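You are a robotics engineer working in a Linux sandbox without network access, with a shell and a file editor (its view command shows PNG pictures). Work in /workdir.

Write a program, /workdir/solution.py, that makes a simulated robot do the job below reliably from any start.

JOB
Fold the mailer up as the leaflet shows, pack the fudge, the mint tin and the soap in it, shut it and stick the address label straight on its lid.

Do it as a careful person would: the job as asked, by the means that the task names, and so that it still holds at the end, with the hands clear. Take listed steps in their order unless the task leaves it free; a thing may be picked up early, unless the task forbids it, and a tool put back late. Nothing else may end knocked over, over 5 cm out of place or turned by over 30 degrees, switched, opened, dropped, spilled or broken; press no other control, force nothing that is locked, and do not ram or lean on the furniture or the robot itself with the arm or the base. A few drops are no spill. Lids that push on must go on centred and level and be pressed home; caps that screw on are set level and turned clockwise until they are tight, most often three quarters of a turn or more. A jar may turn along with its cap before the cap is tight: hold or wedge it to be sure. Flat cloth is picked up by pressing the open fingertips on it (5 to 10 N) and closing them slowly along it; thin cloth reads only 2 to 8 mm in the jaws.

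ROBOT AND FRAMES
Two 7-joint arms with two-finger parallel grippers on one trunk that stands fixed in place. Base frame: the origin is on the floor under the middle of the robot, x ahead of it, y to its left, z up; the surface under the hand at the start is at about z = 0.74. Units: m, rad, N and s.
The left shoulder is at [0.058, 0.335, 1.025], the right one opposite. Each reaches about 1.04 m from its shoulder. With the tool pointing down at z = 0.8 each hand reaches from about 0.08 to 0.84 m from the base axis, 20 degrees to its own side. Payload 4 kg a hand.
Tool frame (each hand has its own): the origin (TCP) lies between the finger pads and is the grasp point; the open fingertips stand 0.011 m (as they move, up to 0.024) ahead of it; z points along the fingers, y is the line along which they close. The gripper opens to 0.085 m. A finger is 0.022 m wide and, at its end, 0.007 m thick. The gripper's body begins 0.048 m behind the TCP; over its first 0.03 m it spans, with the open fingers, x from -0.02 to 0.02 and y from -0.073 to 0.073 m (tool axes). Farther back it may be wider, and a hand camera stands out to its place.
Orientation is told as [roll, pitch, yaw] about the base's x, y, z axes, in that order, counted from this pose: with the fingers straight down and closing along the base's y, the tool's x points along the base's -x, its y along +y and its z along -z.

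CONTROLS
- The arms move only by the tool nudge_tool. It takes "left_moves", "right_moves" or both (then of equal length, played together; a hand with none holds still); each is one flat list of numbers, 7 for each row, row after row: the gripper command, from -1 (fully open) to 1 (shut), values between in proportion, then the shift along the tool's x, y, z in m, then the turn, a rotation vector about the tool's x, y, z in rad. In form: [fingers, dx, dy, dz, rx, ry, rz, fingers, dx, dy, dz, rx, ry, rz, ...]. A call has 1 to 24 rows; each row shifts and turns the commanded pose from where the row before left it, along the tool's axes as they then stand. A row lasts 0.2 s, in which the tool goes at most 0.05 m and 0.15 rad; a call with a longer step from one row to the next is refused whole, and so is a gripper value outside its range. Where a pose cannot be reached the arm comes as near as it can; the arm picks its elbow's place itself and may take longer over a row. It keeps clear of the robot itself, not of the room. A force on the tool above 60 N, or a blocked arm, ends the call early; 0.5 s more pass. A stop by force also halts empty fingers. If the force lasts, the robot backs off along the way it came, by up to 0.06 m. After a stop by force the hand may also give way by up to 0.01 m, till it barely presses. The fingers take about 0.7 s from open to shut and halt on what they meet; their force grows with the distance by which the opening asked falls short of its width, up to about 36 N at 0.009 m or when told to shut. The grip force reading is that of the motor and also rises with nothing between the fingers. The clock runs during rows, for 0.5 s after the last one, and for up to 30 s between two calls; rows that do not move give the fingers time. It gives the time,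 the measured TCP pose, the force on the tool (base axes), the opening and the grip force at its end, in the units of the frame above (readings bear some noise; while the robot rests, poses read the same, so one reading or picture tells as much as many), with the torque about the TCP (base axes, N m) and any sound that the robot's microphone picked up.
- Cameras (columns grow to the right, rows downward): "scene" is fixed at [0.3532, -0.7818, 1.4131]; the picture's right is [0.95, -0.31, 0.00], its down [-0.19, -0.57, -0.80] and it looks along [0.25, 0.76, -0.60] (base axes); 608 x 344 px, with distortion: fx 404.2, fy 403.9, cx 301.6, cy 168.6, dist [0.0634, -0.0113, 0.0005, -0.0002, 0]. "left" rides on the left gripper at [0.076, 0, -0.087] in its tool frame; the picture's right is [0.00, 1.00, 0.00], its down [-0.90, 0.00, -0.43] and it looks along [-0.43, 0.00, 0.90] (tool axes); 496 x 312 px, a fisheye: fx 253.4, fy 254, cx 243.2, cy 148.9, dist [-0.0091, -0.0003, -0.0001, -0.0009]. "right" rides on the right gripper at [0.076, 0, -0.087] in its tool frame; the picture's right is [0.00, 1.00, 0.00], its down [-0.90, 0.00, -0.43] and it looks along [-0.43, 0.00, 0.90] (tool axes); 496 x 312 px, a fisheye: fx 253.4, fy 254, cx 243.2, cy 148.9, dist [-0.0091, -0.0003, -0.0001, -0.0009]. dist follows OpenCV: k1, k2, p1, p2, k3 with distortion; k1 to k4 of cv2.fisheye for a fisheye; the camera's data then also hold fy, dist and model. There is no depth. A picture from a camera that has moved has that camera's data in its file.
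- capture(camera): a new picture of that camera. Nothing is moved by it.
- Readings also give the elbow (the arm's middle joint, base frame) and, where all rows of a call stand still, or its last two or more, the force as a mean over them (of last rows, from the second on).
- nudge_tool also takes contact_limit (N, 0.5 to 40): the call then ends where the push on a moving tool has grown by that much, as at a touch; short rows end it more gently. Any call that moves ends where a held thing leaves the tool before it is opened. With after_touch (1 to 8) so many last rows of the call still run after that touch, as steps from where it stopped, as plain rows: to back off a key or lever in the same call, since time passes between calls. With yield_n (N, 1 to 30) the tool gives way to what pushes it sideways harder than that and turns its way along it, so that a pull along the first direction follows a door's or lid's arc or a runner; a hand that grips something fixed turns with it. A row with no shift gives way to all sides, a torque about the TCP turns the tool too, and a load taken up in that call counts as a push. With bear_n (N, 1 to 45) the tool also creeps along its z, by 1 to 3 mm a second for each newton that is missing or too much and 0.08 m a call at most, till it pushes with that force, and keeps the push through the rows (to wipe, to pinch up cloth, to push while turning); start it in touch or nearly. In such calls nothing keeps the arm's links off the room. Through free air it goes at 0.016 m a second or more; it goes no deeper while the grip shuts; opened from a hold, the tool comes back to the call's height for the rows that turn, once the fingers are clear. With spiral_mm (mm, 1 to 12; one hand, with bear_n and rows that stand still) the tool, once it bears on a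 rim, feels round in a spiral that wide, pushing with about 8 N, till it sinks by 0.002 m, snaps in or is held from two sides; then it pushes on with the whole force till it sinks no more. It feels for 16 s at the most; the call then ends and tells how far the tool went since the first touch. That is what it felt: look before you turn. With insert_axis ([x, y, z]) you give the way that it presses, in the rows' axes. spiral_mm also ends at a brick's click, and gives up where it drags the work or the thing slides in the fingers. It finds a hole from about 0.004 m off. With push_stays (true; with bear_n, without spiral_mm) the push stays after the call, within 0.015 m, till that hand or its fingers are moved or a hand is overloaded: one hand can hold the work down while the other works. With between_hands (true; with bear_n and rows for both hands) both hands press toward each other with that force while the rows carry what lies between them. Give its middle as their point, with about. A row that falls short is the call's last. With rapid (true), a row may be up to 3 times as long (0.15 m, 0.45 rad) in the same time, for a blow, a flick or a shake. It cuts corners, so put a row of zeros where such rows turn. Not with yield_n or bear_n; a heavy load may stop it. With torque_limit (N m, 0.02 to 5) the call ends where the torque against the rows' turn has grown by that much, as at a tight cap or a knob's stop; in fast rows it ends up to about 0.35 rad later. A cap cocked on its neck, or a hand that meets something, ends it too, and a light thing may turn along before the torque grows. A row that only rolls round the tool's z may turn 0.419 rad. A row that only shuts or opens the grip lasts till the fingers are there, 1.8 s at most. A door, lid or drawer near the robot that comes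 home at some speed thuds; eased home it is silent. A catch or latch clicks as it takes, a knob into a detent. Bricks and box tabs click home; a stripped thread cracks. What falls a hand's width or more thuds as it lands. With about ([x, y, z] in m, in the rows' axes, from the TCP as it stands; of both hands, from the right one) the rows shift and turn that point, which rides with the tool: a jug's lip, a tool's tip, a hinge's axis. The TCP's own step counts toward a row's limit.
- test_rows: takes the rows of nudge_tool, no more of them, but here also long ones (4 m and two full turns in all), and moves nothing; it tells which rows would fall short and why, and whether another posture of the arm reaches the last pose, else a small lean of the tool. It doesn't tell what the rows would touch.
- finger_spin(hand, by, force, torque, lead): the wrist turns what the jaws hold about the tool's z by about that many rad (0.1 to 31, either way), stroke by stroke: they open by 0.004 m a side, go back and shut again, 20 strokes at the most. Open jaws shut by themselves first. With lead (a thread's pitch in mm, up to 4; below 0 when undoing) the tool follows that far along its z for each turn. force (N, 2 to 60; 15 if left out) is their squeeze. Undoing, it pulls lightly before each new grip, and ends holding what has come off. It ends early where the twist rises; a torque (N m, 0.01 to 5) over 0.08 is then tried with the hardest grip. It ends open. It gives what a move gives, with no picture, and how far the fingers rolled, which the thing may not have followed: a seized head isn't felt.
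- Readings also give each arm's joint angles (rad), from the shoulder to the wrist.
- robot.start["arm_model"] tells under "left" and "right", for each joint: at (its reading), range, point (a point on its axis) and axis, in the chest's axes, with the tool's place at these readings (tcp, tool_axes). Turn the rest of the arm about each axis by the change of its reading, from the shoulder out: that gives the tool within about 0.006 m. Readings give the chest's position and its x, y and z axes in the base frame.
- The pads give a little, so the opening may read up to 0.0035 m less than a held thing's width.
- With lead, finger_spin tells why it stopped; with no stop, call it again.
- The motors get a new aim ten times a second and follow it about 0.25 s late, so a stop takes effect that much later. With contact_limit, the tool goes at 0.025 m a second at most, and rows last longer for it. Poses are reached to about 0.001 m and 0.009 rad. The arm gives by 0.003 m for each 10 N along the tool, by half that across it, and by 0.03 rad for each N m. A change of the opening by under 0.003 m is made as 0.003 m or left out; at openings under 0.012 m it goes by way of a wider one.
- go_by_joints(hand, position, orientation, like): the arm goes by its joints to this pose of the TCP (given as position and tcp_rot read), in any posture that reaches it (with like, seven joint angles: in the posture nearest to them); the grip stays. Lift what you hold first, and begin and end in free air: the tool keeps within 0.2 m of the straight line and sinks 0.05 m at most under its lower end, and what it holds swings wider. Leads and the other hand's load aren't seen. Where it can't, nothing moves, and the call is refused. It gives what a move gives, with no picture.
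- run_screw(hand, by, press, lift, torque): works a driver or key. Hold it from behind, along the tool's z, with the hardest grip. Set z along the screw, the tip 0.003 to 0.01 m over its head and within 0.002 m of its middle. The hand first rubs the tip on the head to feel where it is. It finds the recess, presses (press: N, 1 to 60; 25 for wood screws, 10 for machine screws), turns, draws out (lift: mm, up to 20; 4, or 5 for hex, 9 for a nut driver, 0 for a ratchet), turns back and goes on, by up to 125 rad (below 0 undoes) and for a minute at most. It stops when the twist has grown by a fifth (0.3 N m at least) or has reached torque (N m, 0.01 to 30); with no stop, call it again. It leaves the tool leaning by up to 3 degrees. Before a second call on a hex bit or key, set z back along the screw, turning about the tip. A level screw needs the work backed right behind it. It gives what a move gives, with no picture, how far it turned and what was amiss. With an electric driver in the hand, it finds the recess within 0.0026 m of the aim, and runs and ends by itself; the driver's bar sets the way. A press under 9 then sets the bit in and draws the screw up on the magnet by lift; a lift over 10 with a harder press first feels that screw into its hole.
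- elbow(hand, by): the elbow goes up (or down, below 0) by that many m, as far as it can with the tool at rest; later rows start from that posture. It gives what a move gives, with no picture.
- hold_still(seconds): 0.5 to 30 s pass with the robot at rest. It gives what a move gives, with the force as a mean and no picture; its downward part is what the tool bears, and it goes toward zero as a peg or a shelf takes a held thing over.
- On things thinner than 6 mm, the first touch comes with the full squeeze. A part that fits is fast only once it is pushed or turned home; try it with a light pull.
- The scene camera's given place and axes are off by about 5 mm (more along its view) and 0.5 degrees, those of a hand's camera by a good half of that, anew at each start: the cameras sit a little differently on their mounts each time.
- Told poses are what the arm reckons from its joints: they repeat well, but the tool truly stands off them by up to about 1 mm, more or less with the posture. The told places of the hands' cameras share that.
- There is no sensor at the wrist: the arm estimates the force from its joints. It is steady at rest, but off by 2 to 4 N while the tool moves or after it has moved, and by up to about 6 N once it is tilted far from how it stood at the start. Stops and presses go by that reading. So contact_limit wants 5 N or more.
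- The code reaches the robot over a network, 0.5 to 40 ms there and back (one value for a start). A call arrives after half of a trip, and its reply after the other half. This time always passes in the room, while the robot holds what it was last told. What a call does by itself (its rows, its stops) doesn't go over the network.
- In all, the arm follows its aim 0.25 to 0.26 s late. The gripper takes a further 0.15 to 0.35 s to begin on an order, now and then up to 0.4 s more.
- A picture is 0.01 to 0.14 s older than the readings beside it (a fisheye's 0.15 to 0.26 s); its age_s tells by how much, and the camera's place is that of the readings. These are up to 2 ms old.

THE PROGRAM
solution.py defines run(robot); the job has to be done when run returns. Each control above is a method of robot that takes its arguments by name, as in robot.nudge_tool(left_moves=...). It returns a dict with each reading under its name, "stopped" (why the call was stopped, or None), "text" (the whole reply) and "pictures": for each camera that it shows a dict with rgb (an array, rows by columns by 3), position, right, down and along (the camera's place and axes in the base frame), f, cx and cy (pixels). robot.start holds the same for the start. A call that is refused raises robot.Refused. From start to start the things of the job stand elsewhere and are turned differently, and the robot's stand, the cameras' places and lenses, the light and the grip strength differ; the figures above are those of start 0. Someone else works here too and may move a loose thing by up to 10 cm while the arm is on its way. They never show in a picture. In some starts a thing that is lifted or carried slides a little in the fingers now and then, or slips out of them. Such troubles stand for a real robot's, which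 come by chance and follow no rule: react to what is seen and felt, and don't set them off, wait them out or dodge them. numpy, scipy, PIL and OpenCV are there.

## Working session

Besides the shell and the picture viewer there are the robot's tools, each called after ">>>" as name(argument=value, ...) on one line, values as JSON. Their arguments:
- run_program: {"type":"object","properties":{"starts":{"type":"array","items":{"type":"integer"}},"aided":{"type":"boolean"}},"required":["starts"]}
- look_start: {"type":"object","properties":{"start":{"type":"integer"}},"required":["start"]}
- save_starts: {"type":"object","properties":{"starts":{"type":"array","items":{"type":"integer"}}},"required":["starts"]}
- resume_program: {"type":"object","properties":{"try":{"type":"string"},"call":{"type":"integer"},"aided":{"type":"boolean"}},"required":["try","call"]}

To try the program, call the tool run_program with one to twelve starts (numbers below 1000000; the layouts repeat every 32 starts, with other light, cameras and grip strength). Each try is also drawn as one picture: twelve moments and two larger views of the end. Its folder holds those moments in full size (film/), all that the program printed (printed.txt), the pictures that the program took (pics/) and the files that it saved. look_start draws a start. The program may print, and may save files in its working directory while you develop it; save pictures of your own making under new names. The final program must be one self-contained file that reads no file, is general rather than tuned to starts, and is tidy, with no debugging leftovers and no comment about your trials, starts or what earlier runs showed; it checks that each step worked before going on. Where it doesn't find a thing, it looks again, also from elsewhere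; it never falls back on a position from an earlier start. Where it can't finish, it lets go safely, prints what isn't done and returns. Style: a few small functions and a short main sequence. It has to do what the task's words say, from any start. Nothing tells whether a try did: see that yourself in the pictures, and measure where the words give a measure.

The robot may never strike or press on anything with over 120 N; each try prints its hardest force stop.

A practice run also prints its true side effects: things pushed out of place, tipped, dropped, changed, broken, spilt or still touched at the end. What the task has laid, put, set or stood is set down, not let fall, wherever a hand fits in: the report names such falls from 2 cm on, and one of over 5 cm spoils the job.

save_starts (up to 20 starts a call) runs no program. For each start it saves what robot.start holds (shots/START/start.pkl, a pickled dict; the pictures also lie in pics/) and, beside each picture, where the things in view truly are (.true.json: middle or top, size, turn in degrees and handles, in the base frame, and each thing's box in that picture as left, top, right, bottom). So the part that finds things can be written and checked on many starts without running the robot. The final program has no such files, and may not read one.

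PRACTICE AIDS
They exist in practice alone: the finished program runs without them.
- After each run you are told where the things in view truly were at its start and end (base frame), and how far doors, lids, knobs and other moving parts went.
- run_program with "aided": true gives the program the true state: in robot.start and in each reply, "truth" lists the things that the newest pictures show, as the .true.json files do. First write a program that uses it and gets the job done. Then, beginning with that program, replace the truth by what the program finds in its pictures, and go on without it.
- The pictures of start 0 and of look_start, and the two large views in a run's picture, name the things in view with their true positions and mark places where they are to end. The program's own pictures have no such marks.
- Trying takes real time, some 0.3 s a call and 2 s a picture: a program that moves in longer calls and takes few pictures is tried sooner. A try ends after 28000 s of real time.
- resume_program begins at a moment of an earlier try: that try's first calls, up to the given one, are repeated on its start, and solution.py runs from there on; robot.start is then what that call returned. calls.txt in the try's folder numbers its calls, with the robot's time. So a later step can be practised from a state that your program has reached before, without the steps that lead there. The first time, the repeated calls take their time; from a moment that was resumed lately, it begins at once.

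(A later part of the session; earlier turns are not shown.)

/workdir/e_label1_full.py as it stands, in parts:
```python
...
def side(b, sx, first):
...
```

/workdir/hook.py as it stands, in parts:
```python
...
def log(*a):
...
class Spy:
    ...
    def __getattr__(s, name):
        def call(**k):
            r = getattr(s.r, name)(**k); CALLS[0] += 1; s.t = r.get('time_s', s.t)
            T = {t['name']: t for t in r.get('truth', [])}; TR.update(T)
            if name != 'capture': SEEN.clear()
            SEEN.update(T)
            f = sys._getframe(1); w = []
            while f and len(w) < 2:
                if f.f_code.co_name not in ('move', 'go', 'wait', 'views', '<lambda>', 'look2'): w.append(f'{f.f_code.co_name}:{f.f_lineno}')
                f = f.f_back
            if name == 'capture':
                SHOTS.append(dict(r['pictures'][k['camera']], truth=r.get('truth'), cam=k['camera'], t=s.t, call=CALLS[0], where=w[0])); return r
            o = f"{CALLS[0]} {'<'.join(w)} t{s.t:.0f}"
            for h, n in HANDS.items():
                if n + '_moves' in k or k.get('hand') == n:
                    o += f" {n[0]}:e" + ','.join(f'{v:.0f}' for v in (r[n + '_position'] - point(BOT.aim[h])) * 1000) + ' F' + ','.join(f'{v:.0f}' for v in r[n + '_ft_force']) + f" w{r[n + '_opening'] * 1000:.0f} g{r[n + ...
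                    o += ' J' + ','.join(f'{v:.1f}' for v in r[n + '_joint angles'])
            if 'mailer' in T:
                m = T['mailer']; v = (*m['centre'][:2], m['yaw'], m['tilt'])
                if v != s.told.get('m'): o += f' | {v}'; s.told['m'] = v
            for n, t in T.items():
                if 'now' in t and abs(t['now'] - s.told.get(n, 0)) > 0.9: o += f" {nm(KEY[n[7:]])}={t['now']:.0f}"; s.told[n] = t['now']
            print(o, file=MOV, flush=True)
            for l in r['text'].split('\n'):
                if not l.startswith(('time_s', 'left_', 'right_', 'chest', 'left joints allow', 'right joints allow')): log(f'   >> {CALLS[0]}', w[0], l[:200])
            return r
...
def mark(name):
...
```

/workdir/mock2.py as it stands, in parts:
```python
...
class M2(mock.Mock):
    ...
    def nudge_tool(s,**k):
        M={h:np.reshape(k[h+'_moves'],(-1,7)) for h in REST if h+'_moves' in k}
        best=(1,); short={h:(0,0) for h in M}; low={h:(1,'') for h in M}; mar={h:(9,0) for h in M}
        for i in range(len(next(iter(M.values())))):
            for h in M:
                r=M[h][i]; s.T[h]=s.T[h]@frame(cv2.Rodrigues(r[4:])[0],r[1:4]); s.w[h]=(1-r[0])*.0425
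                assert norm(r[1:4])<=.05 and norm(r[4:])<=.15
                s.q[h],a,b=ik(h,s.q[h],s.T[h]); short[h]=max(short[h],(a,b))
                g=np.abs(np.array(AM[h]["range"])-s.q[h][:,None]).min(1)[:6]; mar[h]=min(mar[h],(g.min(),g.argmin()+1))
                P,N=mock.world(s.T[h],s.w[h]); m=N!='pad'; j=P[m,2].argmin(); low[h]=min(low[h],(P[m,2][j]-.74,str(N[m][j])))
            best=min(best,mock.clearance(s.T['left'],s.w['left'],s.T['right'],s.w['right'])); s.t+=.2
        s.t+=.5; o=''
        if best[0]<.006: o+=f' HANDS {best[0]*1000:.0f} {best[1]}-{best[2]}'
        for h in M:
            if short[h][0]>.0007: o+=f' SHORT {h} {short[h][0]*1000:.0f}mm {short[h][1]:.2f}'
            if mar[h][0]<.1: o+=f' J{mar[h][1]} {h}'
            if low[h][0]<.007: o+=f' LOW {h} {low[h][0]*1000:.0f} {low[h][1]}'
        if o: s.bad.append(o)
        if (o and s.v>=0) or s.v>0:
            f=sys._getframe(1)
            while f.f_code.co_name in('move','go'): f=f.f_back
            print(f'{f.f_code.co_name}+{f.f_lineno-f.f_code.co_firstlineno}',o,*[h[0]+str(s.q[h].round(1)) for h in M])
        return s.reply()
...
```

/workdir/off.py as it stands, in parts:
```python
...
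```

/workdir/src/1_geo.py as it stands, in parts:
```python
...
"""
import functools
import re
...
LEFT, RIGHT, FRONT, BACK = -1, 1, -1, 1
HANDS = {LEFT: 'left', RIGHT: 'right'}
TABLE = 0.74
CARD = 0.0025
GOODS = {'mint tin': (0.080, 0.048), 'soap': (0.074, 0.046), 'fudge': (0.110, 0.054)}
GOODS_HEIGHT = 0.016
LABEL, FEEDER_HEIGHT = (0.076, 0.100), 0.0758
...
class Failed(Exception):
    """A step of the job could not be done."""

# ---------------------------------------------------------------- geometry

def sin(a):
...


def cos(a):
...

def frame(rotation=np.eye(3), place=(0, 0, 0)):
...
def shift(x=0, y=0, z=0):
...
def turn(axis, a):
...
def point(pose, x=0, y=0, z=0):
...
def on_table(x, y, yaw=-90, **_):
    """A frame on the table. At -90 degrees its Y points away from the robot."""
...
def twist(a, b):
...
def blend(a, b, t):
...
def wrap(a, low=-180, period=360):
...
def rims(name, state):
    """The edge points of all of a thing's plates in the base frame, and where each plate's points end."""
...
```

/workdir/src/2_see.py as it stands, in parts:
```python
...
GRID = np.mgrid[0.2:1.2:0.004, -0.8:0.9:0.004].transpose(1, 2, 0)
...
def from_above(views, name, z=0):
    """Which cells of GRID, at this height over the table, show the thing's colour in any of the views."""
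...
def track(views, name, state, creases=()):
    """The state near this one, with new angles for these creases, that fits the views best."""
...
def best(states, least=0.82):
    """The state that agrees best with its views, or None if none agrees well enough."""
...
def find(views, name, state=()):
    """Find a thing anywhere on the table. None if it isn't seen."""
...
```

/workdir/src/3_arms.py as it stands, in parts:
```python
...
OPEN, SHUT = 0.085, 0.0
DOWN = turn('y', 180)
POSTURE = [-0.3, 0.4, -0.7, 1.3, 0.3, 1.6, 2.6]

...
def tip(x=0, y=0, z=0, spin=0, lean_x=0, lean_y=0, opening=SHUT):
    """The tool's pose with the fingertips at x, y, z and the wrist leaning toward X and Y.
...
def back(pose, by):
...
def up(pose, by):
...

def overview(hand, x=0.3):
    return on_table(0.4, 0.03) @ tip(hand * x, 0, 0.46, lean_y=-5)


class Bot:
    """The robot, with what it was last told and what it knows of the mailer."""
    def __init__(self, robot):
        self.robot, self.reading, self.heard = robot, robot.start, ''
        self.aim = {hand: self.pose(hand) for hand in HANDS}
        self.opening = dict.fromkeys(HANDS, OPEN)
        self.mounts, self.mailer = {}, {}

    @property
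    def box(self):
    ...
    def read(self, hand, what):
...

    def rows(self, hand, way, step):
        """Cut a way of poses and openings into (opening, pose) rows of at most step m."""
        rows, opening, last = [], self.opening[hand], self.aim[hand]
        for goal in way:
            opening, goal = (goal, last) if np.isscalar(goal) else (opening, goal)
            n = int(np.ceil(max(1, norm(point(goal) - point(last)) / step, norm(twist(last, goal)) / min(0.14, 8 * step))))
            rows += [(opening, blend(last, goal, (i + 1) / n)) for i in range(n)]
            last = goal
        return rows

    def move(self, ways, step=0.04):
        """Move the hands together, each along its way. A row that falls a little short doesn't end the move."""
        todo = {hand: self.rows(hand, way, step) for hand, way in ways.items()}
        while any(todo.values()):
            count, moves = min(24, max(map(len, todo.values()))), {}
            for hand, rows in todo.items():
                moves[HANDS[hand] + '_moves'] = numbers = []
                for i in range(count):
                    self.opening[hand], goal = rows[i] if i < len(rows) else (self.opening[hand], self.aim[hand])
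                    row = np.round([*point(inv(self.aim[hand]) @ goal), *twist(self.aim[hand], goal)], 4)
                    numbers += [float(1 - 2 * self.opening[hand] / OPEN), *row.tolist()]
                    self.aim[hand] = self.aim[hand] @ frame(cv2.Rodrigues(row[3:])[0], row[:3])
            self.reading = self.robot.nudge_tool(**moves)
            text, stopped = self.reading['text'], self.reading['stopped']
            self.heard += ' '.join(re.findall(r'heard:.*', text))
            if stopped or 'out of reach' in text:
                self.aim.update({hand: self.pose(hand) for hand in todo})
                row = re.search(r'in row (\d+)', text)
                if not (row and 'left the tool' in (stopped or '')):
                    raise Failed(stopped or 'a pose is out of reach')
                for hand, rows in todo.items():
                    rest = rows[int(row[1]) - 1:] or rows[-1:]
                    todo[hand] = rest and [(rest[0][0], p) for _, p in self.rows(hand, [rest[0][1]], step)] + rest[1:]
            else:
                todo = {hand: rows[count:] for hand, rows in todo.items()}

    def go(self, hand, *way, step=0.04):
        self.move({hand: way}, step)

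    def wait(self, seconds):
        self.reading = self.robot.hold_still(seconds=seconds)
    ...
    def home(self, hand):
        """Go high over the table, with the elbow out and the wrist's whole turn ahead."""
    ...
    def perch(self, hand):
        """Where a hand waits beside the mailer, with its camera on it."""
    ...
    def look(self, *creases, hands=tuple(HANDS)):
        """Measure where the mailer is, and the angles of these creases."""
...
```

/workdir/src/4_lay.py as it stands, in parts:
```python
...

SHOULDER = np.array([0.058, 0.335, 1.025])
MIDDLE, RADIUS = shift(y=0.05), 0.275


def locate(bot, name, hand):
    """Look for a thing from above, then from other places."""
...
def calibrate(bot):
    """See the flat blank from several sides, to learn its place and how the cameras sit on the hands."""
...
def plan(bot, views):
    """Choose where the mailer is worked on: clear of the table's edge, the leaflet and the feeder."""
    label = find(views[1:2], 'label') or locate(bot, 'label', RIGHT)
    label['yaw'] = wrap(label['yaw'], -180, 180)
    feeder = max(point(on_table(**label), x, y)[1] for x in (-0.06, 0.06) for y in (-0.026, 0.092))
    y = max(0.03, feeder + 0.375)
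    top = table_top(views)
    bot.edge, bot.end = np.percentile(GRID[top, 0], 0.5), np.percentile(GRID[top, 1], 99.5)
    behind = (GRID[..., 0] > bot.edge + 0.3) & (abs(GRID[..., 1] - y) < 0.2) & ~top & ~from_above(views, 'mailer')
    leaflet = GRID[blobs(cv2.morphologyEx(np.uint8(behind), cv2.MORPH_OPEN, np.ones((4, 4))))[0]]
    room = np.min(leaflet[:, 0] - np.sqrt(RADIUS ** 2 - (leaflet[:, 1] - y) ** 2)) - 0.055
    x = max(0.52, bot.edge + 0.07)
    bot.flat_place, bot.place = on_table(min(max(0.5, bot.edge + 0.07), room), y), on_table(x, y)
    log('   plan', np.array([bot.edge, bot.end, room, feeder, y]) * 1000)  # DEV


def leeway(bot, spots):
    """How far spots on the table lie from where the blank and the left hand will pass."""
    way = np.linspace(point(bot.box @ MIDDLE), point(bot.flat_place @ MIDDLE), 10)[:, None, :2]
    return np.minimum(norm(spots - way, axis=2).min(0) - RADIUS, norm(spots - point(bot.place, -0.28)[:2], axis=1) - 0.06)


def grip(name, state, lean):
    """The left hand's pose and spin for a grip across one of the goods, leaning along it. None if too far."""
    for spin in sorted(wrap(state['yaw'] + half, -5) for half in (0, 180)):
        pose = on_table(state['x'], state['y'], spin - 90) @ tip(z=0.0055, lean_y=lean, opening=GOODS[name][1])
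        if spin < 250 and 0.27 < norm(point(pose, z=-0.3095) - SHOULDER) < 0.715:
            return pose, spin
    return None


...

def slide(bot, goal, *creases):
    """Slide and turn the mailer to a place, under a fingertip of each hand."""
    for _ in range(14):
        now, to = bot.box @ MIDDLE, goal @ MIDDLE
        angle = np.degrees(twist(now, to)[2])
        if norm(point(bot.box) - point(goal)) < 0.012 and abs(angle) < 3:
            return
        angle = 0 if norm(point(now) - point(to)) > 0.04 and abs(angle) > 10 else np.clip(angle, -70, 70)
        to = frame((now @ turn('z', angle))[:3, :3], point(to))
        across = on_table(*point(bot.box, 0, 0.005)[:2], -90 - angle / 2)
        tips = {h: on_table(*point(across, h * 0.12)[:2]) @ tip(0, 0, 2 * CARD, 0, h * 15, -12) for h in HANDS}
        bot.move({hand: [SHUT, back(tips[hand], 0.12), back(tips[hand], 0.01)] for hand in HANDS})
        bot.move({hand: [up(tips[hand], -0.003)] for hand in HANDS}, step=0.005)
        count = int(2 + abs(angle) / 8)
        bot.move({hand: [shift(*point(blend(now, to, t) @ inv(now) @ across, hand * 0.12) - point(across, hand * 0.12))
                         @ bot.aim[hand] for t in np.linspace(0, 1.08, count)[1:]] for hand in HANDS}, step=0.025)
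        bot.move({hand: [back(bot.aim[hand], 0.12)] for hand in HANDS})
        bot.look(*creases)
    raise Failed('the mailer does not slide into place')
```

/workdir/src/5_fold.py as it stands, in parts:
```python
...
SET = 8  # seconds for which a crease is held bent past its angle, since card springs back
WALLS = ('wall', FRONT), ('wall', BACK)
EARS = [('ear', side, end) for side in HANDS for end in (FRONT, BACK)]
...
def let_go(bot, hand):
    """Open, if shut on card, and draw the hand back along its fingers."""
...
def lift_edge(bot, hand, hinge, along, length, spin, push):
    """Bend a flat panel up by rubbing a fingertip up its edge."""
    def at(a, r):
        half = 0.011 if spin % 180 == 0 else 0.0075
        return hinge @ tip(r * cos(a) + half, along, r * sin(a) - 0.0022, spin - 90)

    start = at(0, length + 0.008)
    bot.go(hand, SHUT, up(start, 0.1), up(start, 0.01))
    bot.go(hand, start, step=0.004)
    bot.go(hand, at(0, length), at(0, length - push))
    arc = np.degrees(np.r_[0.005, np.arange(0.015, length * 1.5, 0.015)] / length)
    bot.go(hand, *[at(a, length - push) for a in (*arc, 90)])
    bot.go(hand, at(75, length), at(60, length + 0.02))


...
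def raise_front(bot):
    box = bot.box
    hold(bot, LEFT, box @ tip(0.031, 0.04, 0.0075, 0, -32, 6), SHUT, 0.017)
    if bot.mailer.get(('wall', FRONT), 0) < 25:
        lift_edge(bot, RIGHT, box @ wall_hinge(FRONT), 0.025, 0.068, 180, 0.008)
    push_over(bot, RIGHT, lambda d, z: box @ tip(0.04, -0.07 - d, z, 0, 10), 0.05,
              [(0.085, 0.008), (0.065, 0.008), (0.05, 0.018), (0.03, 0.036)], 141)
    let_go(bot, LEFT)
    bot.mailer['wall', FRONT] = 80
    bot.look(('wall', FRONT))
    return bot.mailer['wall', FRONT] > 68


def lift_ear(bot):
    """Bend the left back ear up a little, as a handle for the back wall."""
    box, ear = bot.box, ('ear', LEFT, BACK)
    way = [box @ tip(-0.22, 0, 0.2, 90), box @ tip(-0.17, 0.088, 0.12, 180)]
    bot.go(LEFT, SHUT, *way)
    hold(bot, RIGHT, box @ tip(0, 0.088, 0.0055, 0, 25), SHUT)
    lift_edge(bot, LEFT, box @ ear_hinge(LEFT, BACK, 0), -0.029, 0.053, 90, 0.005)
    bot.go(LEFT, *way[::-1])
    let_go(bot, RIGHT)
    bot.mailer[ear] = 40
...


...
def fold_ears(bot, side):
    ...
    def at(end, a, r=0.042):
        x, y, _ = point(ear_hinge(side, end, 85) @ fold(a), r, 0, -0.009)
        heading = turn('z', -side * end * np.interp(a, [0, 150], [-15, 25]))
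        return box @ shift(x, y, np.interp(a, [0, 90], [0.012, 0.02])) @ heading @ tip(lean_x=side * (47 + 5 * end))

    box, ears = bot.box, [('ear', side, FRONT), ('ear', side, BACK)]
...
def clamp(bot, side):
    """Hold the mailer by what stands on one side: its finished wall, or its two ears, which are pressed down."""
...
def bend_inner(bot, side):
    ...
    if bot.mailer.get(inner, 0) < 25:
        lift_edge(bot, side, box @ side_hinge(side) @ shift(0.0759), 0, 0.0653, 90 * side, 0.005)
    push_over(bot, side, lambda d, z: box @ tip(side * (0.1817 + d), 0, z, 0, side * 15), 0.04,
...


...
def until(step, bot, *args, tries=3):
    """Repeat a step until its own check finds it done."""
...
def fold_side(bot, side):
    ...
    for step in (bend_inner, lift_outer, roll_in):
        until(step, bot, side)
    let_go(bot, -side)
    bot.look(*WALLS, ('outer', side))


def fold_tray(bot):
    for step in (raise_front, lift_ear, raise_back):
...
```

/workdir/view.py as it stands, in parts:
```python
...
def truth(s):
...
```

View /workdir/v/a.png

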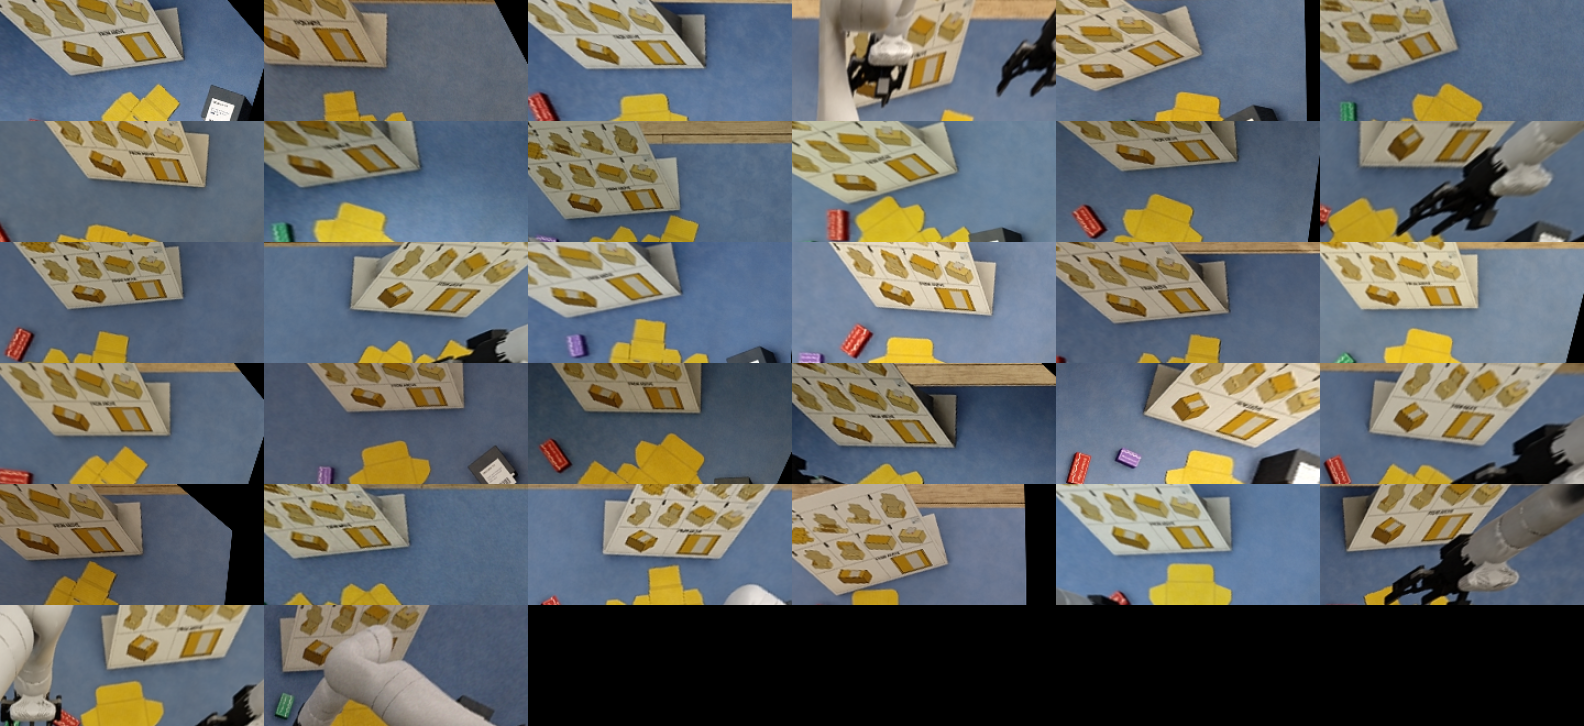

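```bash
cd /workdir && cp -r src src_055 && python3 - <<'EOF'
s=open('src/3_arms.py').read()
a=s.index("    def rows(self"); b=s.index("    def go(self")
s=s[:a]+'''    def rows(self, hand, way, step):
        """Cut a way of poses and openings into (opening, pose) rows."""
        rows = [(self.opening[hand], self.aim[hand])]
        for goal in way:
            opening, last = rows[-1]
            rows += [(goal, last)] if np.isscalar(goal) else [(opening, pose) for pose in path(hand, last, goal, step)]
        return rows[1:]

    def play(self, rows):
        """Send as many rows as a call takes. Returns how many are done."""
        count, moves = min(24, max(map(len, rows.values()))), {}
        for hand, own in rows.items():
            moves[HANDS[hand] + '_moves'] = numbers = []
            for i in range(count):
                self.opening[hand], goal = own[i] if i < len(own) else (self.opening[hand], self.aim[hand])
                row = np.round([*point(inv(self.aim[hand]) @ goal), *twist(self.aim[hand], goal)], 4)
                numbers += [float(1 - 2 * self.opening[hand] / OPEN), *row.tolist()]
                self.aim[hand] = self.aim[hand] @ frame(cv2.Rodrigues(row[3:])[0], row[:3])
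        self.reading = self.robot.nudge_tool(**moves)
        text, stopped = self.reading['text'], self.reading['stopped']
        self.heard += ' '.join(re.findall(r'heard:.*', text))
        self.aim.update({hand: self.pose(hand) for hand in rows if stopped or f'{HANDS[hand]} hand out of reach' in text})
        if any(float(by) > 0.015 for by in re.findall(r'short by ([\\d.]+) m', text)):
            raise Failed('a pose is out of reach')
        if stopped and 'left the tool' not in stopped:
            raise Failed(stopped)
        if stopped and self.taken:
            self.taken = {}
            raise Slipped(stopped)
        return int((re.findall(r'stopped in row (\\d+)', text) or [count])[0]) - 1 if stopped else count

    def move(self, ways, step=0.04):
        """Move the hands together, each along its way of poses and openings, by step m in a row."""
        todo = {hand: self.rows(hand, way, step) for hand, way in ways.items()}
        while todo:
            done = self.play(todo)
            todo = {hand: [(rows[done][0], pose) for pose in path(hand, self.aim[hand], rows[done][1], 1.05 * step)]
                    + rows[done + 1:] for hand, rows in todo.items() if rows[done:]}

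'''+s[b:]
s=s.replace('''def overview(hand''','''def spun(pose, by):
    return frame((turn('z', by) @ pose)[:3, :3], point(pose))


def spin_of(hand, pose):
    """The pose's spin, within the range of this hand's wrist."""
    return -hand * wrap(-hand * np.degrees(np.arctan2(-pose[1, 0] - pose[0, 1], pose[1, 1] - pose[0, 0])), -70)


def path(hand, start, goal, step):
    """Poses from start to goal, at most step m apart, that spin the wrist the way round that it can go."""
    by = spin_of(hand, goal) - spin_of(hand, start)
    if abs(by) > 100:
        halfway = spun(blend(start, spun(goal, -by), 0.5), by / 2)
        return path(hand, start, halfway, step) + path(hand, halfway, goal, step)
    count = int(np.ceil(max(1, norm(point(goal) - point(start)) / step, norm(twist(start, goal)) / min(0.145, 8 * step))))
    return [blend(start, goal, (i + 1) / count) for i in range(count)]


def stretch(hand, pose):
    """How far the wrist is from the shoulder at this pose."""
    return norm(point(pose, z=-0.3095) - SHOULDER * [1, -hand, 1])


def overview(hand''')
s=s.replace("POSTURE = [","SHOULDER = np.array([0.058, 0.335, 1.025])\nPOSTURE = [")
s=s.replace("        self.mounts, self.mailer = {}, {}\n","        self.mounts, self.mailer = {}, {}\n        self.taken = {}  # for a hand that carries something, the pose at which it took it\n")
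open('src/3_arms.py','w').write(s)

s=open('src/1_geo.py').read()
s=s.replace('''# ---------------------------------------------------------------- geometry''','''class Slipped(Failed):
    """What a hand carried has left its fingers."""


# ---------------------------------------------------------------- geometry''')
open('src/1_geo.py','w').write(s)

s=open('src/4_lay.py').read()
s=s.replace("SHOULDER = np.array([0.058, 0.335, 1.025])\n","")
s=s.replace("""    x = max(0.52, bot.edge + 0.07)
    bot.flat_place, bot.place = on_table(min(max(0.5, bot.edge + 0.07), room), y), on_table(x, y)
""","""    yaw = -91.5 + 50 * y
    bot.flat_place, bot.place = on_table(min(max(0.49, bot.edge + 0.07), room), y, yaw), on_table(0.52, y, yaw)
""")
a=s.index("def grip(name"); b=s.index("def slide(")
s=s[:a]+'''def grip(name, state):
    """The left hand's pose for the grip with which one of the goods is packed. None if it is out of reach."""
    for spin in sorted(wrap(state['yaw'] + half, -5) for half in (0, 180)):
        pose = on_table(state['x'], state['y'], spin - 90) @ GRIPS[name]
        if spin < 250 and 0.27 < stretch(LEFT, pose) < 0.715:
            return pose
    return None


def far_grip(name, state):
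    """Like grip, with the wrist leaning toward the shoulder as far as the reach needs."""
    place = point(on_table(**state), z=0.007)
    out = (place - SHOULDER) * [1, 1, 0]
    tilt = cv2.Rodrigues(np.cross(out, [0, 0, 1]) / norm(out) * np.clip((norm(out) - 0.69) / 0.33, 0, 0.5))[0]
    return frame(tilt, place) @ tip(spin=wrap(state['yaw'], 10, 180) - 90, opening=GOODS[name][1])


def pick(bot, name, choose):
    """Take one of the goods with the left hand and lift it just over the others. Returns where it lay."""
    for _ in range(4):
        state = locate(bot, name, LEFT)
        for height in (0.12, 0.035):
            pose = choose(name, state) if state else None
            if pose is not None:
                bot.go(LEFT, GOODS[name][1] + 0.022, up(pose, height))
                state = best([track(bot.views(LEFT), name, state)], 0.7)
        pose = choose(name, state) if state else None
        if pose is not None:
            bot.go(LEFT, up(pose, 0.025))
            bot.go(LEFT, pose, step=0.01)
            bot.go(LEFT, GOODS[name][1] - 0.002)
            bot.taken = {LEFT: pose}
            bot.go(LEFT, up(pose, 0.019), step=0.01)
            return state
    raise Slipped(f'the {name} could not be taken')


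def set_down(bot, pose, opening):
    bot.go(LEFT, pose, step=0.008)
    bot.taken = {}
    bot.go(LEFT, opening)


def put_aside(bot, name, others):
    """Move one of the goods to the nearest spot that is out of the way and within reach."""
    spots = GRID[::3, ::3].reshape(-1, 2)
    reach = norm(spots - SHOULDER[:2], axis=1)
    slack = np.min([leeway(bot, spots) - 0.01, spots[:, 0] - bot.edge, bot.end - spots[:, 1], reach - 0.3, 0.72 - reach]
                   + [norm(spots - [s['x'], s['y']], axis=1) - norm(GOODS[n]) / 2 - 0.02 for n, s in others.items()], 0)
    free = spots[slack > norm(GOODS[name]) / 2]
    if not len(free):
        raise Failed(f'there is no room for the {name}')
    with contextlib.suppress(Slipped):
        state = pick(bot, name, far_grip)
        x, y = min(free, key=lambda p: (grip(name, dict(state, x=p[0], y=p[1])) is None, norm(p - [state['x'], state['y']])))
        there = shift(x - state['x'], y - state['y']) @ bot.taken[LEFT]
        bot.go(LEFT, up(there, 0.019), step=0.025)
        set_down(bot, there, GOODS[name][1] + 0.02)
    bot.go(LEFT, up(bot.aim[LEFT], 0.1))


def make_room(bot, names):
    """See to it that these goods lie out of the way and within reach."""
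    for _ in range(8):
        bot.go(LEFT, overview(LEFT))
        views = bot.views(LEFT)
        goods = {name: find(views, name) or locate(bot, name, LEFT) for name in names}
        log('   goods', goods)  # DEV
        amiss = [name for name, state in goods.items()
                 if grip(name, state) is None or leeway(bot, rims(name, state)[0][:, :2]).min() < 0]
        if not amiss:
            return
        name = max(amiss, key=lambda name: goods[name]['y'])
        put_aside(bot, name, {other: state for other, state in goods.items() if other != name})
    raise Failed('the goods are in the way')


'''+s[b:]
s=s.replace("MIDDLE, RADIUS = shift(y=0.05), 0.275\n","MIDDLE, RADIUS = shift(y=0.05), 0.275  # of the circle round the flat blank\nGRIPS = {name: tip(z=0.0055, lean_y=12 if name == 'fudge' else -18, opening=GOODS[name][1]) for name in GOODS}\n")
s=s.replace("""    return np.minimum(norm(spots - way, axis=2).min(0) - RADIUS, norm(spots - point(bot.place, -0.28)[:2], axis=1) - 0.06)
""","""    return np.min([norm(spots - way, axis=2).min(0) - RADIUS, norm(spots - point(bot.place, -0.28)[:2], axis=1) - 0.06,
                   beside], 0)
""").replace("""    way = np.linspace(point(bot.box @ MIDDLE)""","""    beside = spots[:, 1] - point(PACKING_PLACE)[1] - 0.19
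    if ('top', RIGHT) in bot.mailer:
        return beside
    way = np.linspace(point(bot.box @ MIDDLE)""").replace("MIDDLE, RADIUS = ","PACKING_PLACE = on_table(0.53, 0.02)\nMIDDLE, RADIUS = ")
s=s.replace("np.clip(angle, -70, 70)","np.clip(1.6 * angle, -70, 70)")
s+='''

def lay_out(bot):
    for hand in HANDS:
        bot.home(hand)
    plan(bot, calibrate(bot))
    make_room(bot, GOODS)
    mark('room')  # DEV
    bot.look()
    slide(bot, bot.flat_place)
'''
open('src/4_lay.py','w').write(s)

s=open('src/5_fold.py').read()
s=s.replace("""    bot.go(hand, at(0, length), at(0, length - push))
    arc = np.degrees(np.r_[0.005, np.arange(0.015, length * 1.5, 0.015)] / length)
    bot.go(hand, *[at(a, length - push) for a in (*arc, 90)])
""","""    arc = np.degrees(np.r_[0, 0, np.arange(0.01, length * 1.5, 0.015)] / length)
    bot.go(hand, at(0, length), *[at(a, length - np.interp(a, [20, 70], [push, 0.004])) for a in (*arc, 90)])
""").replace("0.068, 180, 0.008)","0.068, 180, 0.014)").replace("0.053, 90, 0.005)","0.053, 90, 0.007)").replace("90 * side, 0.005)","90 * side, 0.007)")
s=s.replace("""@ heading @ tip(lean_x=side * (47 + 5 * end))
""","""@ heading @ tip(0, 0, 0, spin, side * (47 + 5 * end))
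""").replace("""[-15, 25]))
""","""[-15, 25]))
        spin = -side * np.interp(a, [0, 60], [20, 0]) * (end == BACK)
""")
s=s.replace("""        until(step, bot, side)
    let_go(bot, -side)
""","""        until(step, bot, side)
    if side == RIGHT:
        bot.go(LEFT, up(PACKING_PLACE @ inv(bot.box) @ bot.aim[LEFT], 0.003), step=0.012)
        bot.mailer.update(x=point(PACKING_PLACE)[0], y=point(PACKING_PLACE)[1], yaw=-90)
    let_go(bot, -side)
""")
open('src/5_fold.py','w').write(s)
s=open('src/1_geo.py').read().replace("import functools","import contextlib\nimport functools"); open('src/1_geo.py','w').write(s)
EOF
cat > src/6_pack.py <<'EOF'


# ---------------------------------------------------------------- packing

SLOTS = {'mint tin': shift(0, 0.007, CARD), 'soap': shift(0, 0.007, CARD + GOODS_HEIGHT),
         'fudge': shift(0, 0.004, CARD + 2 * GOODS_HEIGHT + 0.0047) @ turn('x', 10) @ turn('z', 90)}


def in_hand(bot, name):
    """The left hand's pose in the frame of the good that it holds level, as its camera sees it."""
    held = bot.aim[LEFT] @ inv(GRIPS[name])
    x, y, z = point(held)
    state = track(bot.views(LEFT), name, dict(x=x, y=y, z=z - TABLE, yaw=np.degrees(np.arctan2(held[1, 1], held[0, 1]))))
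    log('   in hand', name, state, point(held) * 1000)  # DEV
    if state['agreement'] < 0.3 and bot.read(LEFT, 'grip_force') < 1:
        bot.taken = {}
        raise Slipped(f'the {name} is not in the hand')
    if state['agreement'] < 0.7:
        return GRIPS[name]
    return inv(up(on_table(state['x'], state['y'], state['yaw'] - 90), state['z'])) @ bot.aim[LEFT]


def pack(bot, name):
    """Lay one of the goods on the stack in the mailer: the hand has no room to put them side by side."""
    make_room(bot, list(SLOTS)[list(SLOTS).index(name):])
    beside = bot.box @ shift(-0.27, -0.03, 0.019) @ turn('z', 90 * (name == 'fudge')) @ GRIPS[name]
    with contextlib.suppress(Slipped):
        pick(bot, name, grip)
        bot.go(LEFT, beside, up(beside, 0.075), step=0.025)
        bot.look(hands=[RIGHT])
        goal = SLOTS[name] @ in_hand(bot, name)
        over = [bot.box @ shift(0, -0.2 * z, z) @ goal for z in (0.1 - point(SLOTS[name])[2], 0.015)]
        bot.go(LEFT, *over, step=0.02)
        set_down(bot, bot.box @ goal, GOODS[name][1] + 0.007)
    bot.go(LEFT, back(bot.aim[LEFT], 0.12))
    seen = GRID[from_above(bot.views(LEFT), name, point(SLOTS[name])[2] + GOODS_HEIGHT)]
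    bot.go(LEFT, up(beside, 0.13))
    inside = abs((seen - point(bot.box)[:2]) @ bot.box[:2, :2]) < [0.09, 0.06]
    log('   inside', inside.all(1).sum(), len(seen))  # DEV
    return inside.all(1).sum() > 60


def pack_goods(bot):
    for name in SLOTS:
        until(pack, bot, name, tries=5)
EOF
cat > src/7_shut.py <<'EOF'


# ---------------------------------------------------------------- shutting the lid

LID, FLAP, WINGS = ('lid',), ('flap',), [('wing', side) for side in HANDS]
LID_HINGE, LID_TOP = shift(0, 0.059, 0.07025), 0.0715


def fold_flap(bot):
    """Pinch the flap from the left and roll it forward."""
    def at(a):
        return box @ LID_HINGE @ shift(z=0.1147) @ turn('x', a) @ tip(-0.05, 0, 0.026, 90, -68)

    box, now = bot.box, bot.mailer.get(FLAP, 0)
    clear = box @ tip(-0.24, 0, 0.24, 90, -30)
    bot.go(LEFT, 0.04, clear, back(at(now), 0.08), back(at(now), 0.08), at(now))
    bot.go(LEFT, SHUT)
    bot.go(LEFT, *map(at, np.linspace(now, 105, 15)[1:]))
    bot.wait(SET)
    bot.go(LEFT, *map(at, range(96, 71, -8)))
    bot.go(LEFT, 0.04)
    bot.go(LEFT, back(at(72), 0.12), back(at(0), 0.12), clear)
    bot.mailer[FLAP] = 62
    bot.look(LID, FLAP, hands=[LEFT])
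    return bot.mailer[FLAP] > 50


def fold_wing(bot, side):
    """Sweep one of the lid's wings forward and in."""
    def at(a):
        x, y = 0.087 + 0.045 * cos(a) + 0.009 * sin(a), 0.059 - 0.045 * sin(a) + 0.011 * cos(a)
        return box @ shift(side * x, y, 0.125) @ turn('z', -side * np.interp(a, [0, 150], [-5, 40])) @ tip(lean_x=side * 60)

    box = bot.box
    bot.go(side, SHUT, back(at(-30), 0.08))
    bot.go(side, at(-30), *map(at, range(-30, 171, 10)))
    bot.wait(SET)
    bot.go(side, *map(at, range(130, 69, -20)), back(at(70), 0.1))
    bot.mailer['wing', side] = 90
    bot.look(LID, ('wing', side), hands=[side])
    return bot.mailer['wing', side] > 80


def clamp_front(bot):
    """Hold the mailer by its front wall, with the left hand."""
    pose = bot.box @ tip(-0.04, -0.059, 0.035, 90, -25)
    bot.go(LEFT, 0.03, back(pose, 0.12), back(pose, 0.06), back(pose, 0.06), pose)
    bot.go(LEFT, SHUT)
    bot.go(LEFT, up(pose, -0.004), step=0.005)


def shut_lid(bot):
    """Keep the flap tucked in between the open fingers while they swing the lid down, then press it home."""
    def on_flap(a):
        _, y, z = point(LID_HINGE @ shift(z=0.1147) @ turn('x', a), 0, CARD / 2, 0.04)
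        return box @ tip(-0.015, y + gap / 2 + 0.0075 * (a < 90), z, 90, opening=gap)

    def astride(a):
        lid, slope = min(a, 45), min(a, 45) + 38
        r = (gap - CARD / 2 * (sin(slope) + 1 / cos(lid))) / (cos(slope) + sin(slope) * sin(lid) / cos(lid))
        _, y, z = point(turn('x', lid) @ shift(z=0.1147) @ turn('x', 128), 0, CARD / 2, r)
        return box @ LID_HINGE @ turn('x', a - lid) @ tip(-0.015, y + gap / 2, z, 90, opening=gap)

    def on_lid(a):
        r, lean = np.interp(a, [70, 90], [0.06, 0.074]), np.interp(a, [70, 90], [-20, 3])
        return box @ tip(-0.015, 0.059 - r * sin(a), LID_TOP + r * cos(a), 90, 0, lean, gap) @ shift(y=gap / 2)

    box, gap = bot.box, 0.045
    rim_top = box @ tip(0.1, -0.005, 0.07, 90, 30, opening=0.06)
    bot.move({LEFT: [gap, up(bot.perch(LEFT), 0.03), up(on_flap(60), 0.04)],
              RIGHT: [0.06, box @ tip(0.24, -0.03, 0.2, 90, 10), back(rim_top, 0.055), up(rim_top, 0.01)]})
    bot.go(RIGHT, up(rim_top, -0.012), step=0.005)
    bot.go(LEFT, *map(on_flap, range(60, 101, 10)), astride(10))
    bot.go(LEFT, *map(astride, np.linspace(13, 70, 20)), step=0.01)
    bot.go(LEFT, *map(on_lid, np.linspace(75, 90, 7)), up(on_lid(90), -0.008), step=0.006)
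    bot.wait(SET)
    bot.move({LEFT: [up(on_lid(90), 0.1)], RIGHT: [back(rim_top, 0.1), box @ tip(0.24, -0.03, 0.2, 90, 10)]})
    bot.mailer.update({LID: 90, FLAP: 90})
    bot.look(LID)
    return bot.mailer[LID] > 84


def shut_mailer(bot):
    clamp(bot, RIGHT)
    bot.look(LID, hands=[LEFT])
    until(fold_flap, bot)
    until(fold_wing, bot, LEFT)
    let_go(bot, RIGHT)
    bot.look(LID, FLAP, *WINGS)
    clamp_front(bot)
    bot.look(LID, hands=[RIGHT])
    until(fold_wing, bot, RIGHT)
    let_go(bot, LEFT)
    bot.look(LID, FLAP, *WINGS)
    mark('wings')  # DEV
    until(shut_lid, bot, tries=1)
EOF
cat > src/8_label.py <<'EOF'


# ---------------------------------------------------------------- labelling

LABEL_PLACE = shift(0.02, 0.002)


def by_tab(roll, y=0, z=0, lean=40):
    """The right hand's pose on the label's front edge, in the label's frame."""
    return tip(0, y - 0.037, z, -90, roll, -lean)


def peel_label(bot):
    """Pinch the label's free edge and peel it off the feeder. Returns the hand's roll to the side."""
    for _ in range(4):
        state = locate(bot, 'label', RIGHT)
        state['yaw'] = wrap(state['yaw'], -180, 180)
        views = []
        for spin in (0, -90):
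            bot.go(RIGHT, OPEN, on_table(state['x'], state['y']) @ turn('z', spin) @ tip(0, 0.07, FEEDER_HEIGHT + 0.1))
            views += bot.views(RIGHT)
        state = best([track(views, 'label', state)], 0.7)
        log('   label', state, TR.get('address label'))  # DEV
        if state:
            label = up(on_table(**state), FEEDER_HEIGHT)
            roll = max((0, 10, -10, 20, -20, 30), key=lambda roll: min(stretch(RIGHT, label @ by_tab(roll)), 0.285))
            pose = label @ by_tab(roll)
            bot.go(RIGHT, 0.03, up(pose, 0.08), up(back(pose, 0.015), 0.03))
            bot.go(RIGHT, back(pose, 0.015), back(pose, 0.015), pose, step=0.01)
            bot.go(RIGHT, SHUT)
            bot.taken = {RIGHT: pose}
            bot.go(RIGHT, *[label @ by_tab(roll, *p) for p in ((0, 0.01), (0.005, 0.03), (0.02, 0.06), (0.03, 0.11))], step=0.005)
            return roll
    raise Failed('the label is not seen')


def label_on_lid(bot, height=0.0):
    """The label's frame as the left hand sees it on the lid, in the frame of its place. None if it isn't there."""
    place = bot.box @ LABEL_PLACE
    bot.go(LEFT, OPEN, place @ tip(-0.07, 0.02, 0.17, 250, -10))
    x, y, _ = point(place)
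    state = track(bot.views(LEFT), 'label', dict(x=x, y=y, yaw=bot.mailer['yaw'], z=LID_TOP + height - FEEDER_HEIGHT))
    log('   on lid', state, point(place) * 1000, bot.mailer['yaw'], TR.get('address label'))  # DEV
    return inv(place) @ on_table(**state) if state['agreement'] > 0.5 else None


def stick_label(bot):
    """Set the hanging label's far edge on the lid, lower the rest, and press it before the fingers let go."""
    def lowered(a):
        return place @ by_tab(roll, 0.087 * (1 - cos(a)), 0.087 * sin(a), np.interp(a, [35, 65], [50, 40]))

    def press(y):
        pose = place @ tip(0, y, 0, 180, 0, 5, 0.04)
        bot.go(LEFT, 0.04, up(bot.aim[LEFT], 0.03), up(pose, 0.02), up(pose, 0.005))
        bot.go(LEFT, up(pose, -0.012), step=0.004)

    roll = peel_label(bot)
    bot.look(hands=[LEFT])
    place = up(bot.box @ LABEL_PLACE, LID_TOP)
    bot.go(RIGHT, place @ by_tab(roll, 0.05, 0.12), step=0.025)
    bot.go(RIGHT, *map(lowered, (65, 50, 35, 20, 7)), step=0.01)
    label_on_lid(bot, 0.004)
    press(0.02)
    bot.taken = {}
    bot.go(RIGHT, 0.012, lowered(7) @ shift(y=0.006))
    bot.go(RIGHT, place @ by_tab(roll, -0.03, 0.025, 50) @ shift(y=0.006), step=0.005)
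    bot.go(RIGHT, place @ by_tab(roll, -0.05, 0.08), bot.perch(RIGHT))
    for y in (-0.01, -0.038, 0.038):
        press(y)
    bot.go(LEFT, up(bot.aim[LEFT], 0.05))
    off = label_on_lid(bot)
    if off is None or norm(point(off)) > 0.012 or abs(off[1, 0]) > sin(4):
        raise Failed('the label does not lie straight on the lid')
EOF
cat > src/9_main.py <<'EOF'


# ---------------------------------------------------------------- the job

def withdraw(bot):
    """Put back what a hand still carries, let go of the mailer and take the hands clear."""
    for hand in HANDS:
        with contextlib.suppress(Failed, bot.robot.Refused):
            if hand in bot.taken:
                pose = bot.taken.pop(hand)
                bot.go(hand, up(bot.aim[hand], 0.08), up(pose, 0.1), pose, step=0.02)
                bot.go(hand, bot.opening[hand] + 0.025)
            let_go(bot, hand)
            bot.go(hand, shift(y=-hand * 0.1) @ bot.aim[hand], overview(hand))


def run(robot):
    bot = Bot(robot)
    steps = [lay_out, fold_tray, pack_goods, shut_mailer, stick_label]
    steps = globals().get('STEPS', lambda: steps)()  # DEV
    try:
        while steps:
            steps[0](bot)
            mark(steps[0].__name__)  # DEV
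            del steps[0]
    except (Failed, robot.Refused) as why:
        log('FAILED', *[f'{f.name}:{f.lineno}' for f in traceback.extract_tb(sys.exc_info()[2])], why)  # DEV
        print(f'Stopped: {why}. Not done:', ', '.join(step.__name__.replace('_', ' ') for step in steps))
    withdraw(bot)
EOF
for a in ".52 .195 -82" ".53 .205 -85" ".53 .205 -79" ".51 .185 -79" ".53 .13 -88" ".53 .04 -93" ".53 .02 -87"; do echo "== $a"; python3 mock2.py $a 0 fold_tray; done; python3 mock2.py .53 .02 -90 0 shut_mailer
```

```text
== .52 .195 -82
time 334
== .53 .205 -85
play+10  J6 left l[-0.4  1.5 -0.5  0.2 -0.1  2.   0.3]
time 333
== .53 .205 -79
play+10  SHORT right 7mm 0.02 J4 right r[ 0.2  1.5 -1.1  0.   0.2  1.7  2.9]
play+10  SHORT right 4mm 0.01 J4 right r[-0.   1.3 -0.9  1.6 -0.  -0.   2.8]
time 337
== .51 .185 -79
time 336
== .53 .13 -88
time 331
== .53 .04 -93
play+10  J4 left l[-0.1  1.6 -0.6  0.  -0.1  2.   0.1]
time 330
== .53 .02 -87
time 330
time 125
```

```bash
cd /workdir && sed -i "s/in('move','go')/in('move','go','play')/" mock2.py && sed -i "s/('move', 'go', 'wait'/('play', 'move', 'go', 'wait'/" hook.py && sed -i 's/on_table(0.52, y, yaw)/on_table(0.515, y, yaw)/' src/4_lay.py && cat > x1.py <<'EOF'

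def pre(bot):
    bot.mailer.update(dict.fromkeys([*WALLS, *EARS, ('outer', -1), ('outer', 1)], 90))
    bot.look(hands=[RIGHT])
    bot.go(LEFT, up(PACKING_PLACE @ inv(bot.box) @ bot.aim[LEFT], 0.003), step=0.012)
    bot.mailer.update(x=point(PACKING_PLACE)[0], y=point(PACKING_PLACE)[1], yaw=-90)
    let_go(bot, LEFT); bot.look(*WALLS)
def STEPS(): return [pre, pack_goods, shut_mailer, stick_label]
EOF
./mk2 resume=055_start6:369 x1.py; tail -3 runs/055_start6/calls.txt | cut -c1-150
```

```text
1195 lines
367 642.2 s nudge_tool
368 643.2 s hold_still
369 643.2 s capture
```

>>> resume_program(try="055_start6", call=369, aided=true)

```text
start 6: the program ran to its end; ended at 1015 s after 206 calls; force stops 0; side effects: none; picture: runs/056_start6/film.png
truly, at the start (base frame, m): mailer middle [0.63, -0.032, 0.741], turned 74.0 degrees; fudge middle [0.741, 0.407, 0.748], turned 30.0 degrees; mailer inside top [0.626, -0.031, 0.743], turned 74.0 degrees; mint tin middle [0.517, 0.197, 0.748], turned 143.0 degrees; soap middle [0.609, 0.333, 0.748], turned 50.0 degrees; address label middle [0.577, -0.465, 0.816], turned -62.0 degrees; mailer right lid wing middle [0.483, 0.128, 0.741], turned to 0.0 degrees (shut 90.0, open 0.0); mailer left lid wing middle [0.42, -0.088, 0.741], turned to 0.0 degrees (shut 90.0, open 0.0); mailer left back ear middle [0.507, -0.123, 0.741], turned to 0.0 degrees (shut 90.0, open 0.0); mailer tuck flap middle [0.367, 0.045, 0.741], turned to -0.0 degrees (shut 90.0, open 0.0); mailer lid middle [0.452, 0.02, 0.741], turned to -0.0 degrees (shut 90.0, open 0.0); mailer right back ear middle [0.576, 0.11, 0.741], turned to 0.0 degrees (shut 90.0, open 0.0); mailer left wall top middle [0.582, -0.196,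 0.741], turned to 0.0 degrees (shut 90.0, open 0.0); mailer left inner wall middle [0.571, -0.232, 0.741], turned to 0.0 degrees (shut 90.0, open 0.0); mailer left outer wall middle [0.592, -0.16, 0.741], turned to -0.0 degrees (shut 90.0, open 0.0); mailer back wall middle [0.54, -0.006, 0.741], turned to -0.0 degrees (shut 90.0, open 0.0)
truly, at the end (base frame, m): address label middle [0.533, 0.002, 0.81], turned -91.0 degrees
truly, parts that move: mailer right lid wing turns from 90 (shut) to 0 (open) degrees: 0 at the start, 0 to 157.5 on the way, 92.4 at the end; mailer left lid wing turns from 90 (shut) to 0 (open) degrees: 0 at the start, -2.6 to 160.7 on the way, 89.5 at the end; mailer left back ear turns from 90 (shut) to 0 (open) degrees: 0 at the start, -17.5 to 150.4 on the way, 89.5 at the end; mailer tuck flap turns from 90 (shut) to 0 (open) degrees: -0 at the start, -0 to 127.3 on the way, 88.1 at the end; mailer lid turns from 90 (shut) to 0 (open) degrees: -0 at the start, -3.8 to 91.5 on the way, 91.5 at the end; mailer right back ear turns from 90 (shut) to 0 (open) degrees: 0 at the start, -5 to 152 on the way, 89.5 at the end; mailer left wall top turns from 90 (shut) to 0 (open) degrees: 0 at the start, 0 to 95 on the way, 91 at the end; mailer left inner wall turns from 90 (shut) to 0 (open) degrees: 0 at the start, 0 to 154.4 on the way, 88.4 at the end
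```

```bash
cd /workdir && ./lg2 | cut -c1-330
```

```text
#### runs/056_start6
  look 372 t645 (512,37,-90.2) q0.97 err 1.3,0.8,-1.2
  look 379 t652 (529,20,-89.2) q1.00 err 0.7,1.5,-0.2 F=92 B=91
== pre call 379 t652
   goods {mint tin:{x:0.4884 y:0.4252 yaw:-36.3 agreement:1} soap:{x:0.6342 y:0.3537 yaw:-133.3 agreement:1} fudge:{x:0.7439 y:0.4099 yaw:-147.2 agreement:1}}
  look 399 t678 (530,21,-89.9) q1.00 err 1.6,2.0,-0.9
   in hand mint tin {x:0.4951 y:0.2909 z:0.09404 yaw:1.284 agreement:0.9483} [494.8 290.  834. ]
   inside 212 961
== pack('mint tin',) call 408 t691
   goods {soap:{x:0.633 y:0.3519 yaw:-135.5 agreement:1} fudge:{x:0.7441 y:0.4081 yaw:-150 agreement:1}}
   best [0.89]
  look 428 t712 (530,21,-90.0) q1.00 err 1.9,2.3,-1.0
   in hand soap {x:0.4989 y:0.2902 z:0.094 yaw:0.4277 agreement:0.5185} [499.2 290.9 834. ]
   inside 197 236
== pack('soap',) call 437 t724
   goods {fudge:{x:0.7441 y:0.4085 yaw:-149.9 agreement:1}}
  look 458 t750 (530,21,-89.9) q1.00 err 2.1,2.1,-0.9
   in hand fudge {x:0.4996 y:0.2909 z:0.09399 yaw:89.66 agreement:0.8571} [499.7 291.3 834. ]
   inside 316 316
== pack('fudge',) call 467 t762
== pack_goods call 467 t762
  look 473 t772 (530,21,-88.8) q0.94 err 0.2,1.2,1.2 Lid=-1/-1
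  look 483 t804 (531,21,-89.2) q0.99 err 1.3,1.2,0.8 Lid=1/1 T=60/61
== fold_flap() call 483 t804
  look 490 t827 (530,21,-88.8) q1.00 err 0.2,0.9,1.2 Lid=-2/-1 Lw=90
== fold_wing(-1,) call 490 t827
  look 496 t835 (531,21,-89.6) q0.99 err 1.7,1.1,0.4 Lid=-2 T=58/61 Lw=103/95 Rw=-1/0
  look 502 t844 (532,21,-90.1) q0.92 err 1.9,1.2,-0.1 Lid=-2/-1
   best [0.42]
  look 509 t867 (534,22,-90.3) q0.92 err 2.7,2.5,-0.3 Lid=-2/-1 Rw=89
== fold_wing(1,) call 509 t867
  look 515 t875 (534,22,-91.0) q0.98 err 0.2,1.1,0.0 Lid=-2 T=59/61 Lw=101/90 Rw=91/92
== wings call 515 t875
   >> 523 shut_lid:996 stopped in row 3 (right hand): the held thing left the tool; the commanded pose is now the measured one
  look 529 t920 (533,22,-90.9) q1.00 err -1.1,1.4,0.1 Lid=91
== shut_lid() call 529 t920
== shut_mailer call 529 t920
   label {x:0.5778 y:-0.4645 yaw:-61.59 agreement:0.9828} {name:address label centre:[0.577, -0.465, 0.816] size:[0.076, 0.1, 0.0] yaw:-62 tilt:0 foot_top_z:[0.815, 0.816]}
  look 546 t949 (533,22,-90.5) q1.00 err -1.0,1.3,0.5
   on lid {x:0.5319 y:0.006507 yaw:-92.13 z:-0.0003 agreement:0.837} [534.8   2.3 740. ] -90.54 {name:address label centre:[0.531, 0.002, 0.81] size:[0.076, 0.1, 0.0] yaw:-91 tilt:2 foot_top_z:[0.808, 0.812]}
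   >> 558 press:1069 stopped in row 4 (left hand): the held thing left the tool; the commanded pose is now the measured one
   >> 561 press:1069 stopped in row 4 (left hand): the held thing left the tool; the commanded pose is now the measured one
   on lid {x:0.5338 y:0.003265 yaw:-91.71 z:-0.0043 agreement:1} [534.8   2.3 740. ] -90.54 {name:address label centre:[0.533, 0.002, 0.81] size:[0.076, 0.1, 0.0] yaw:-91 tilt:2 foot_top_z:[0.808, 0.812]}
== stick_label call 569 t1000
== end call 575 t1015
real 610.6
```

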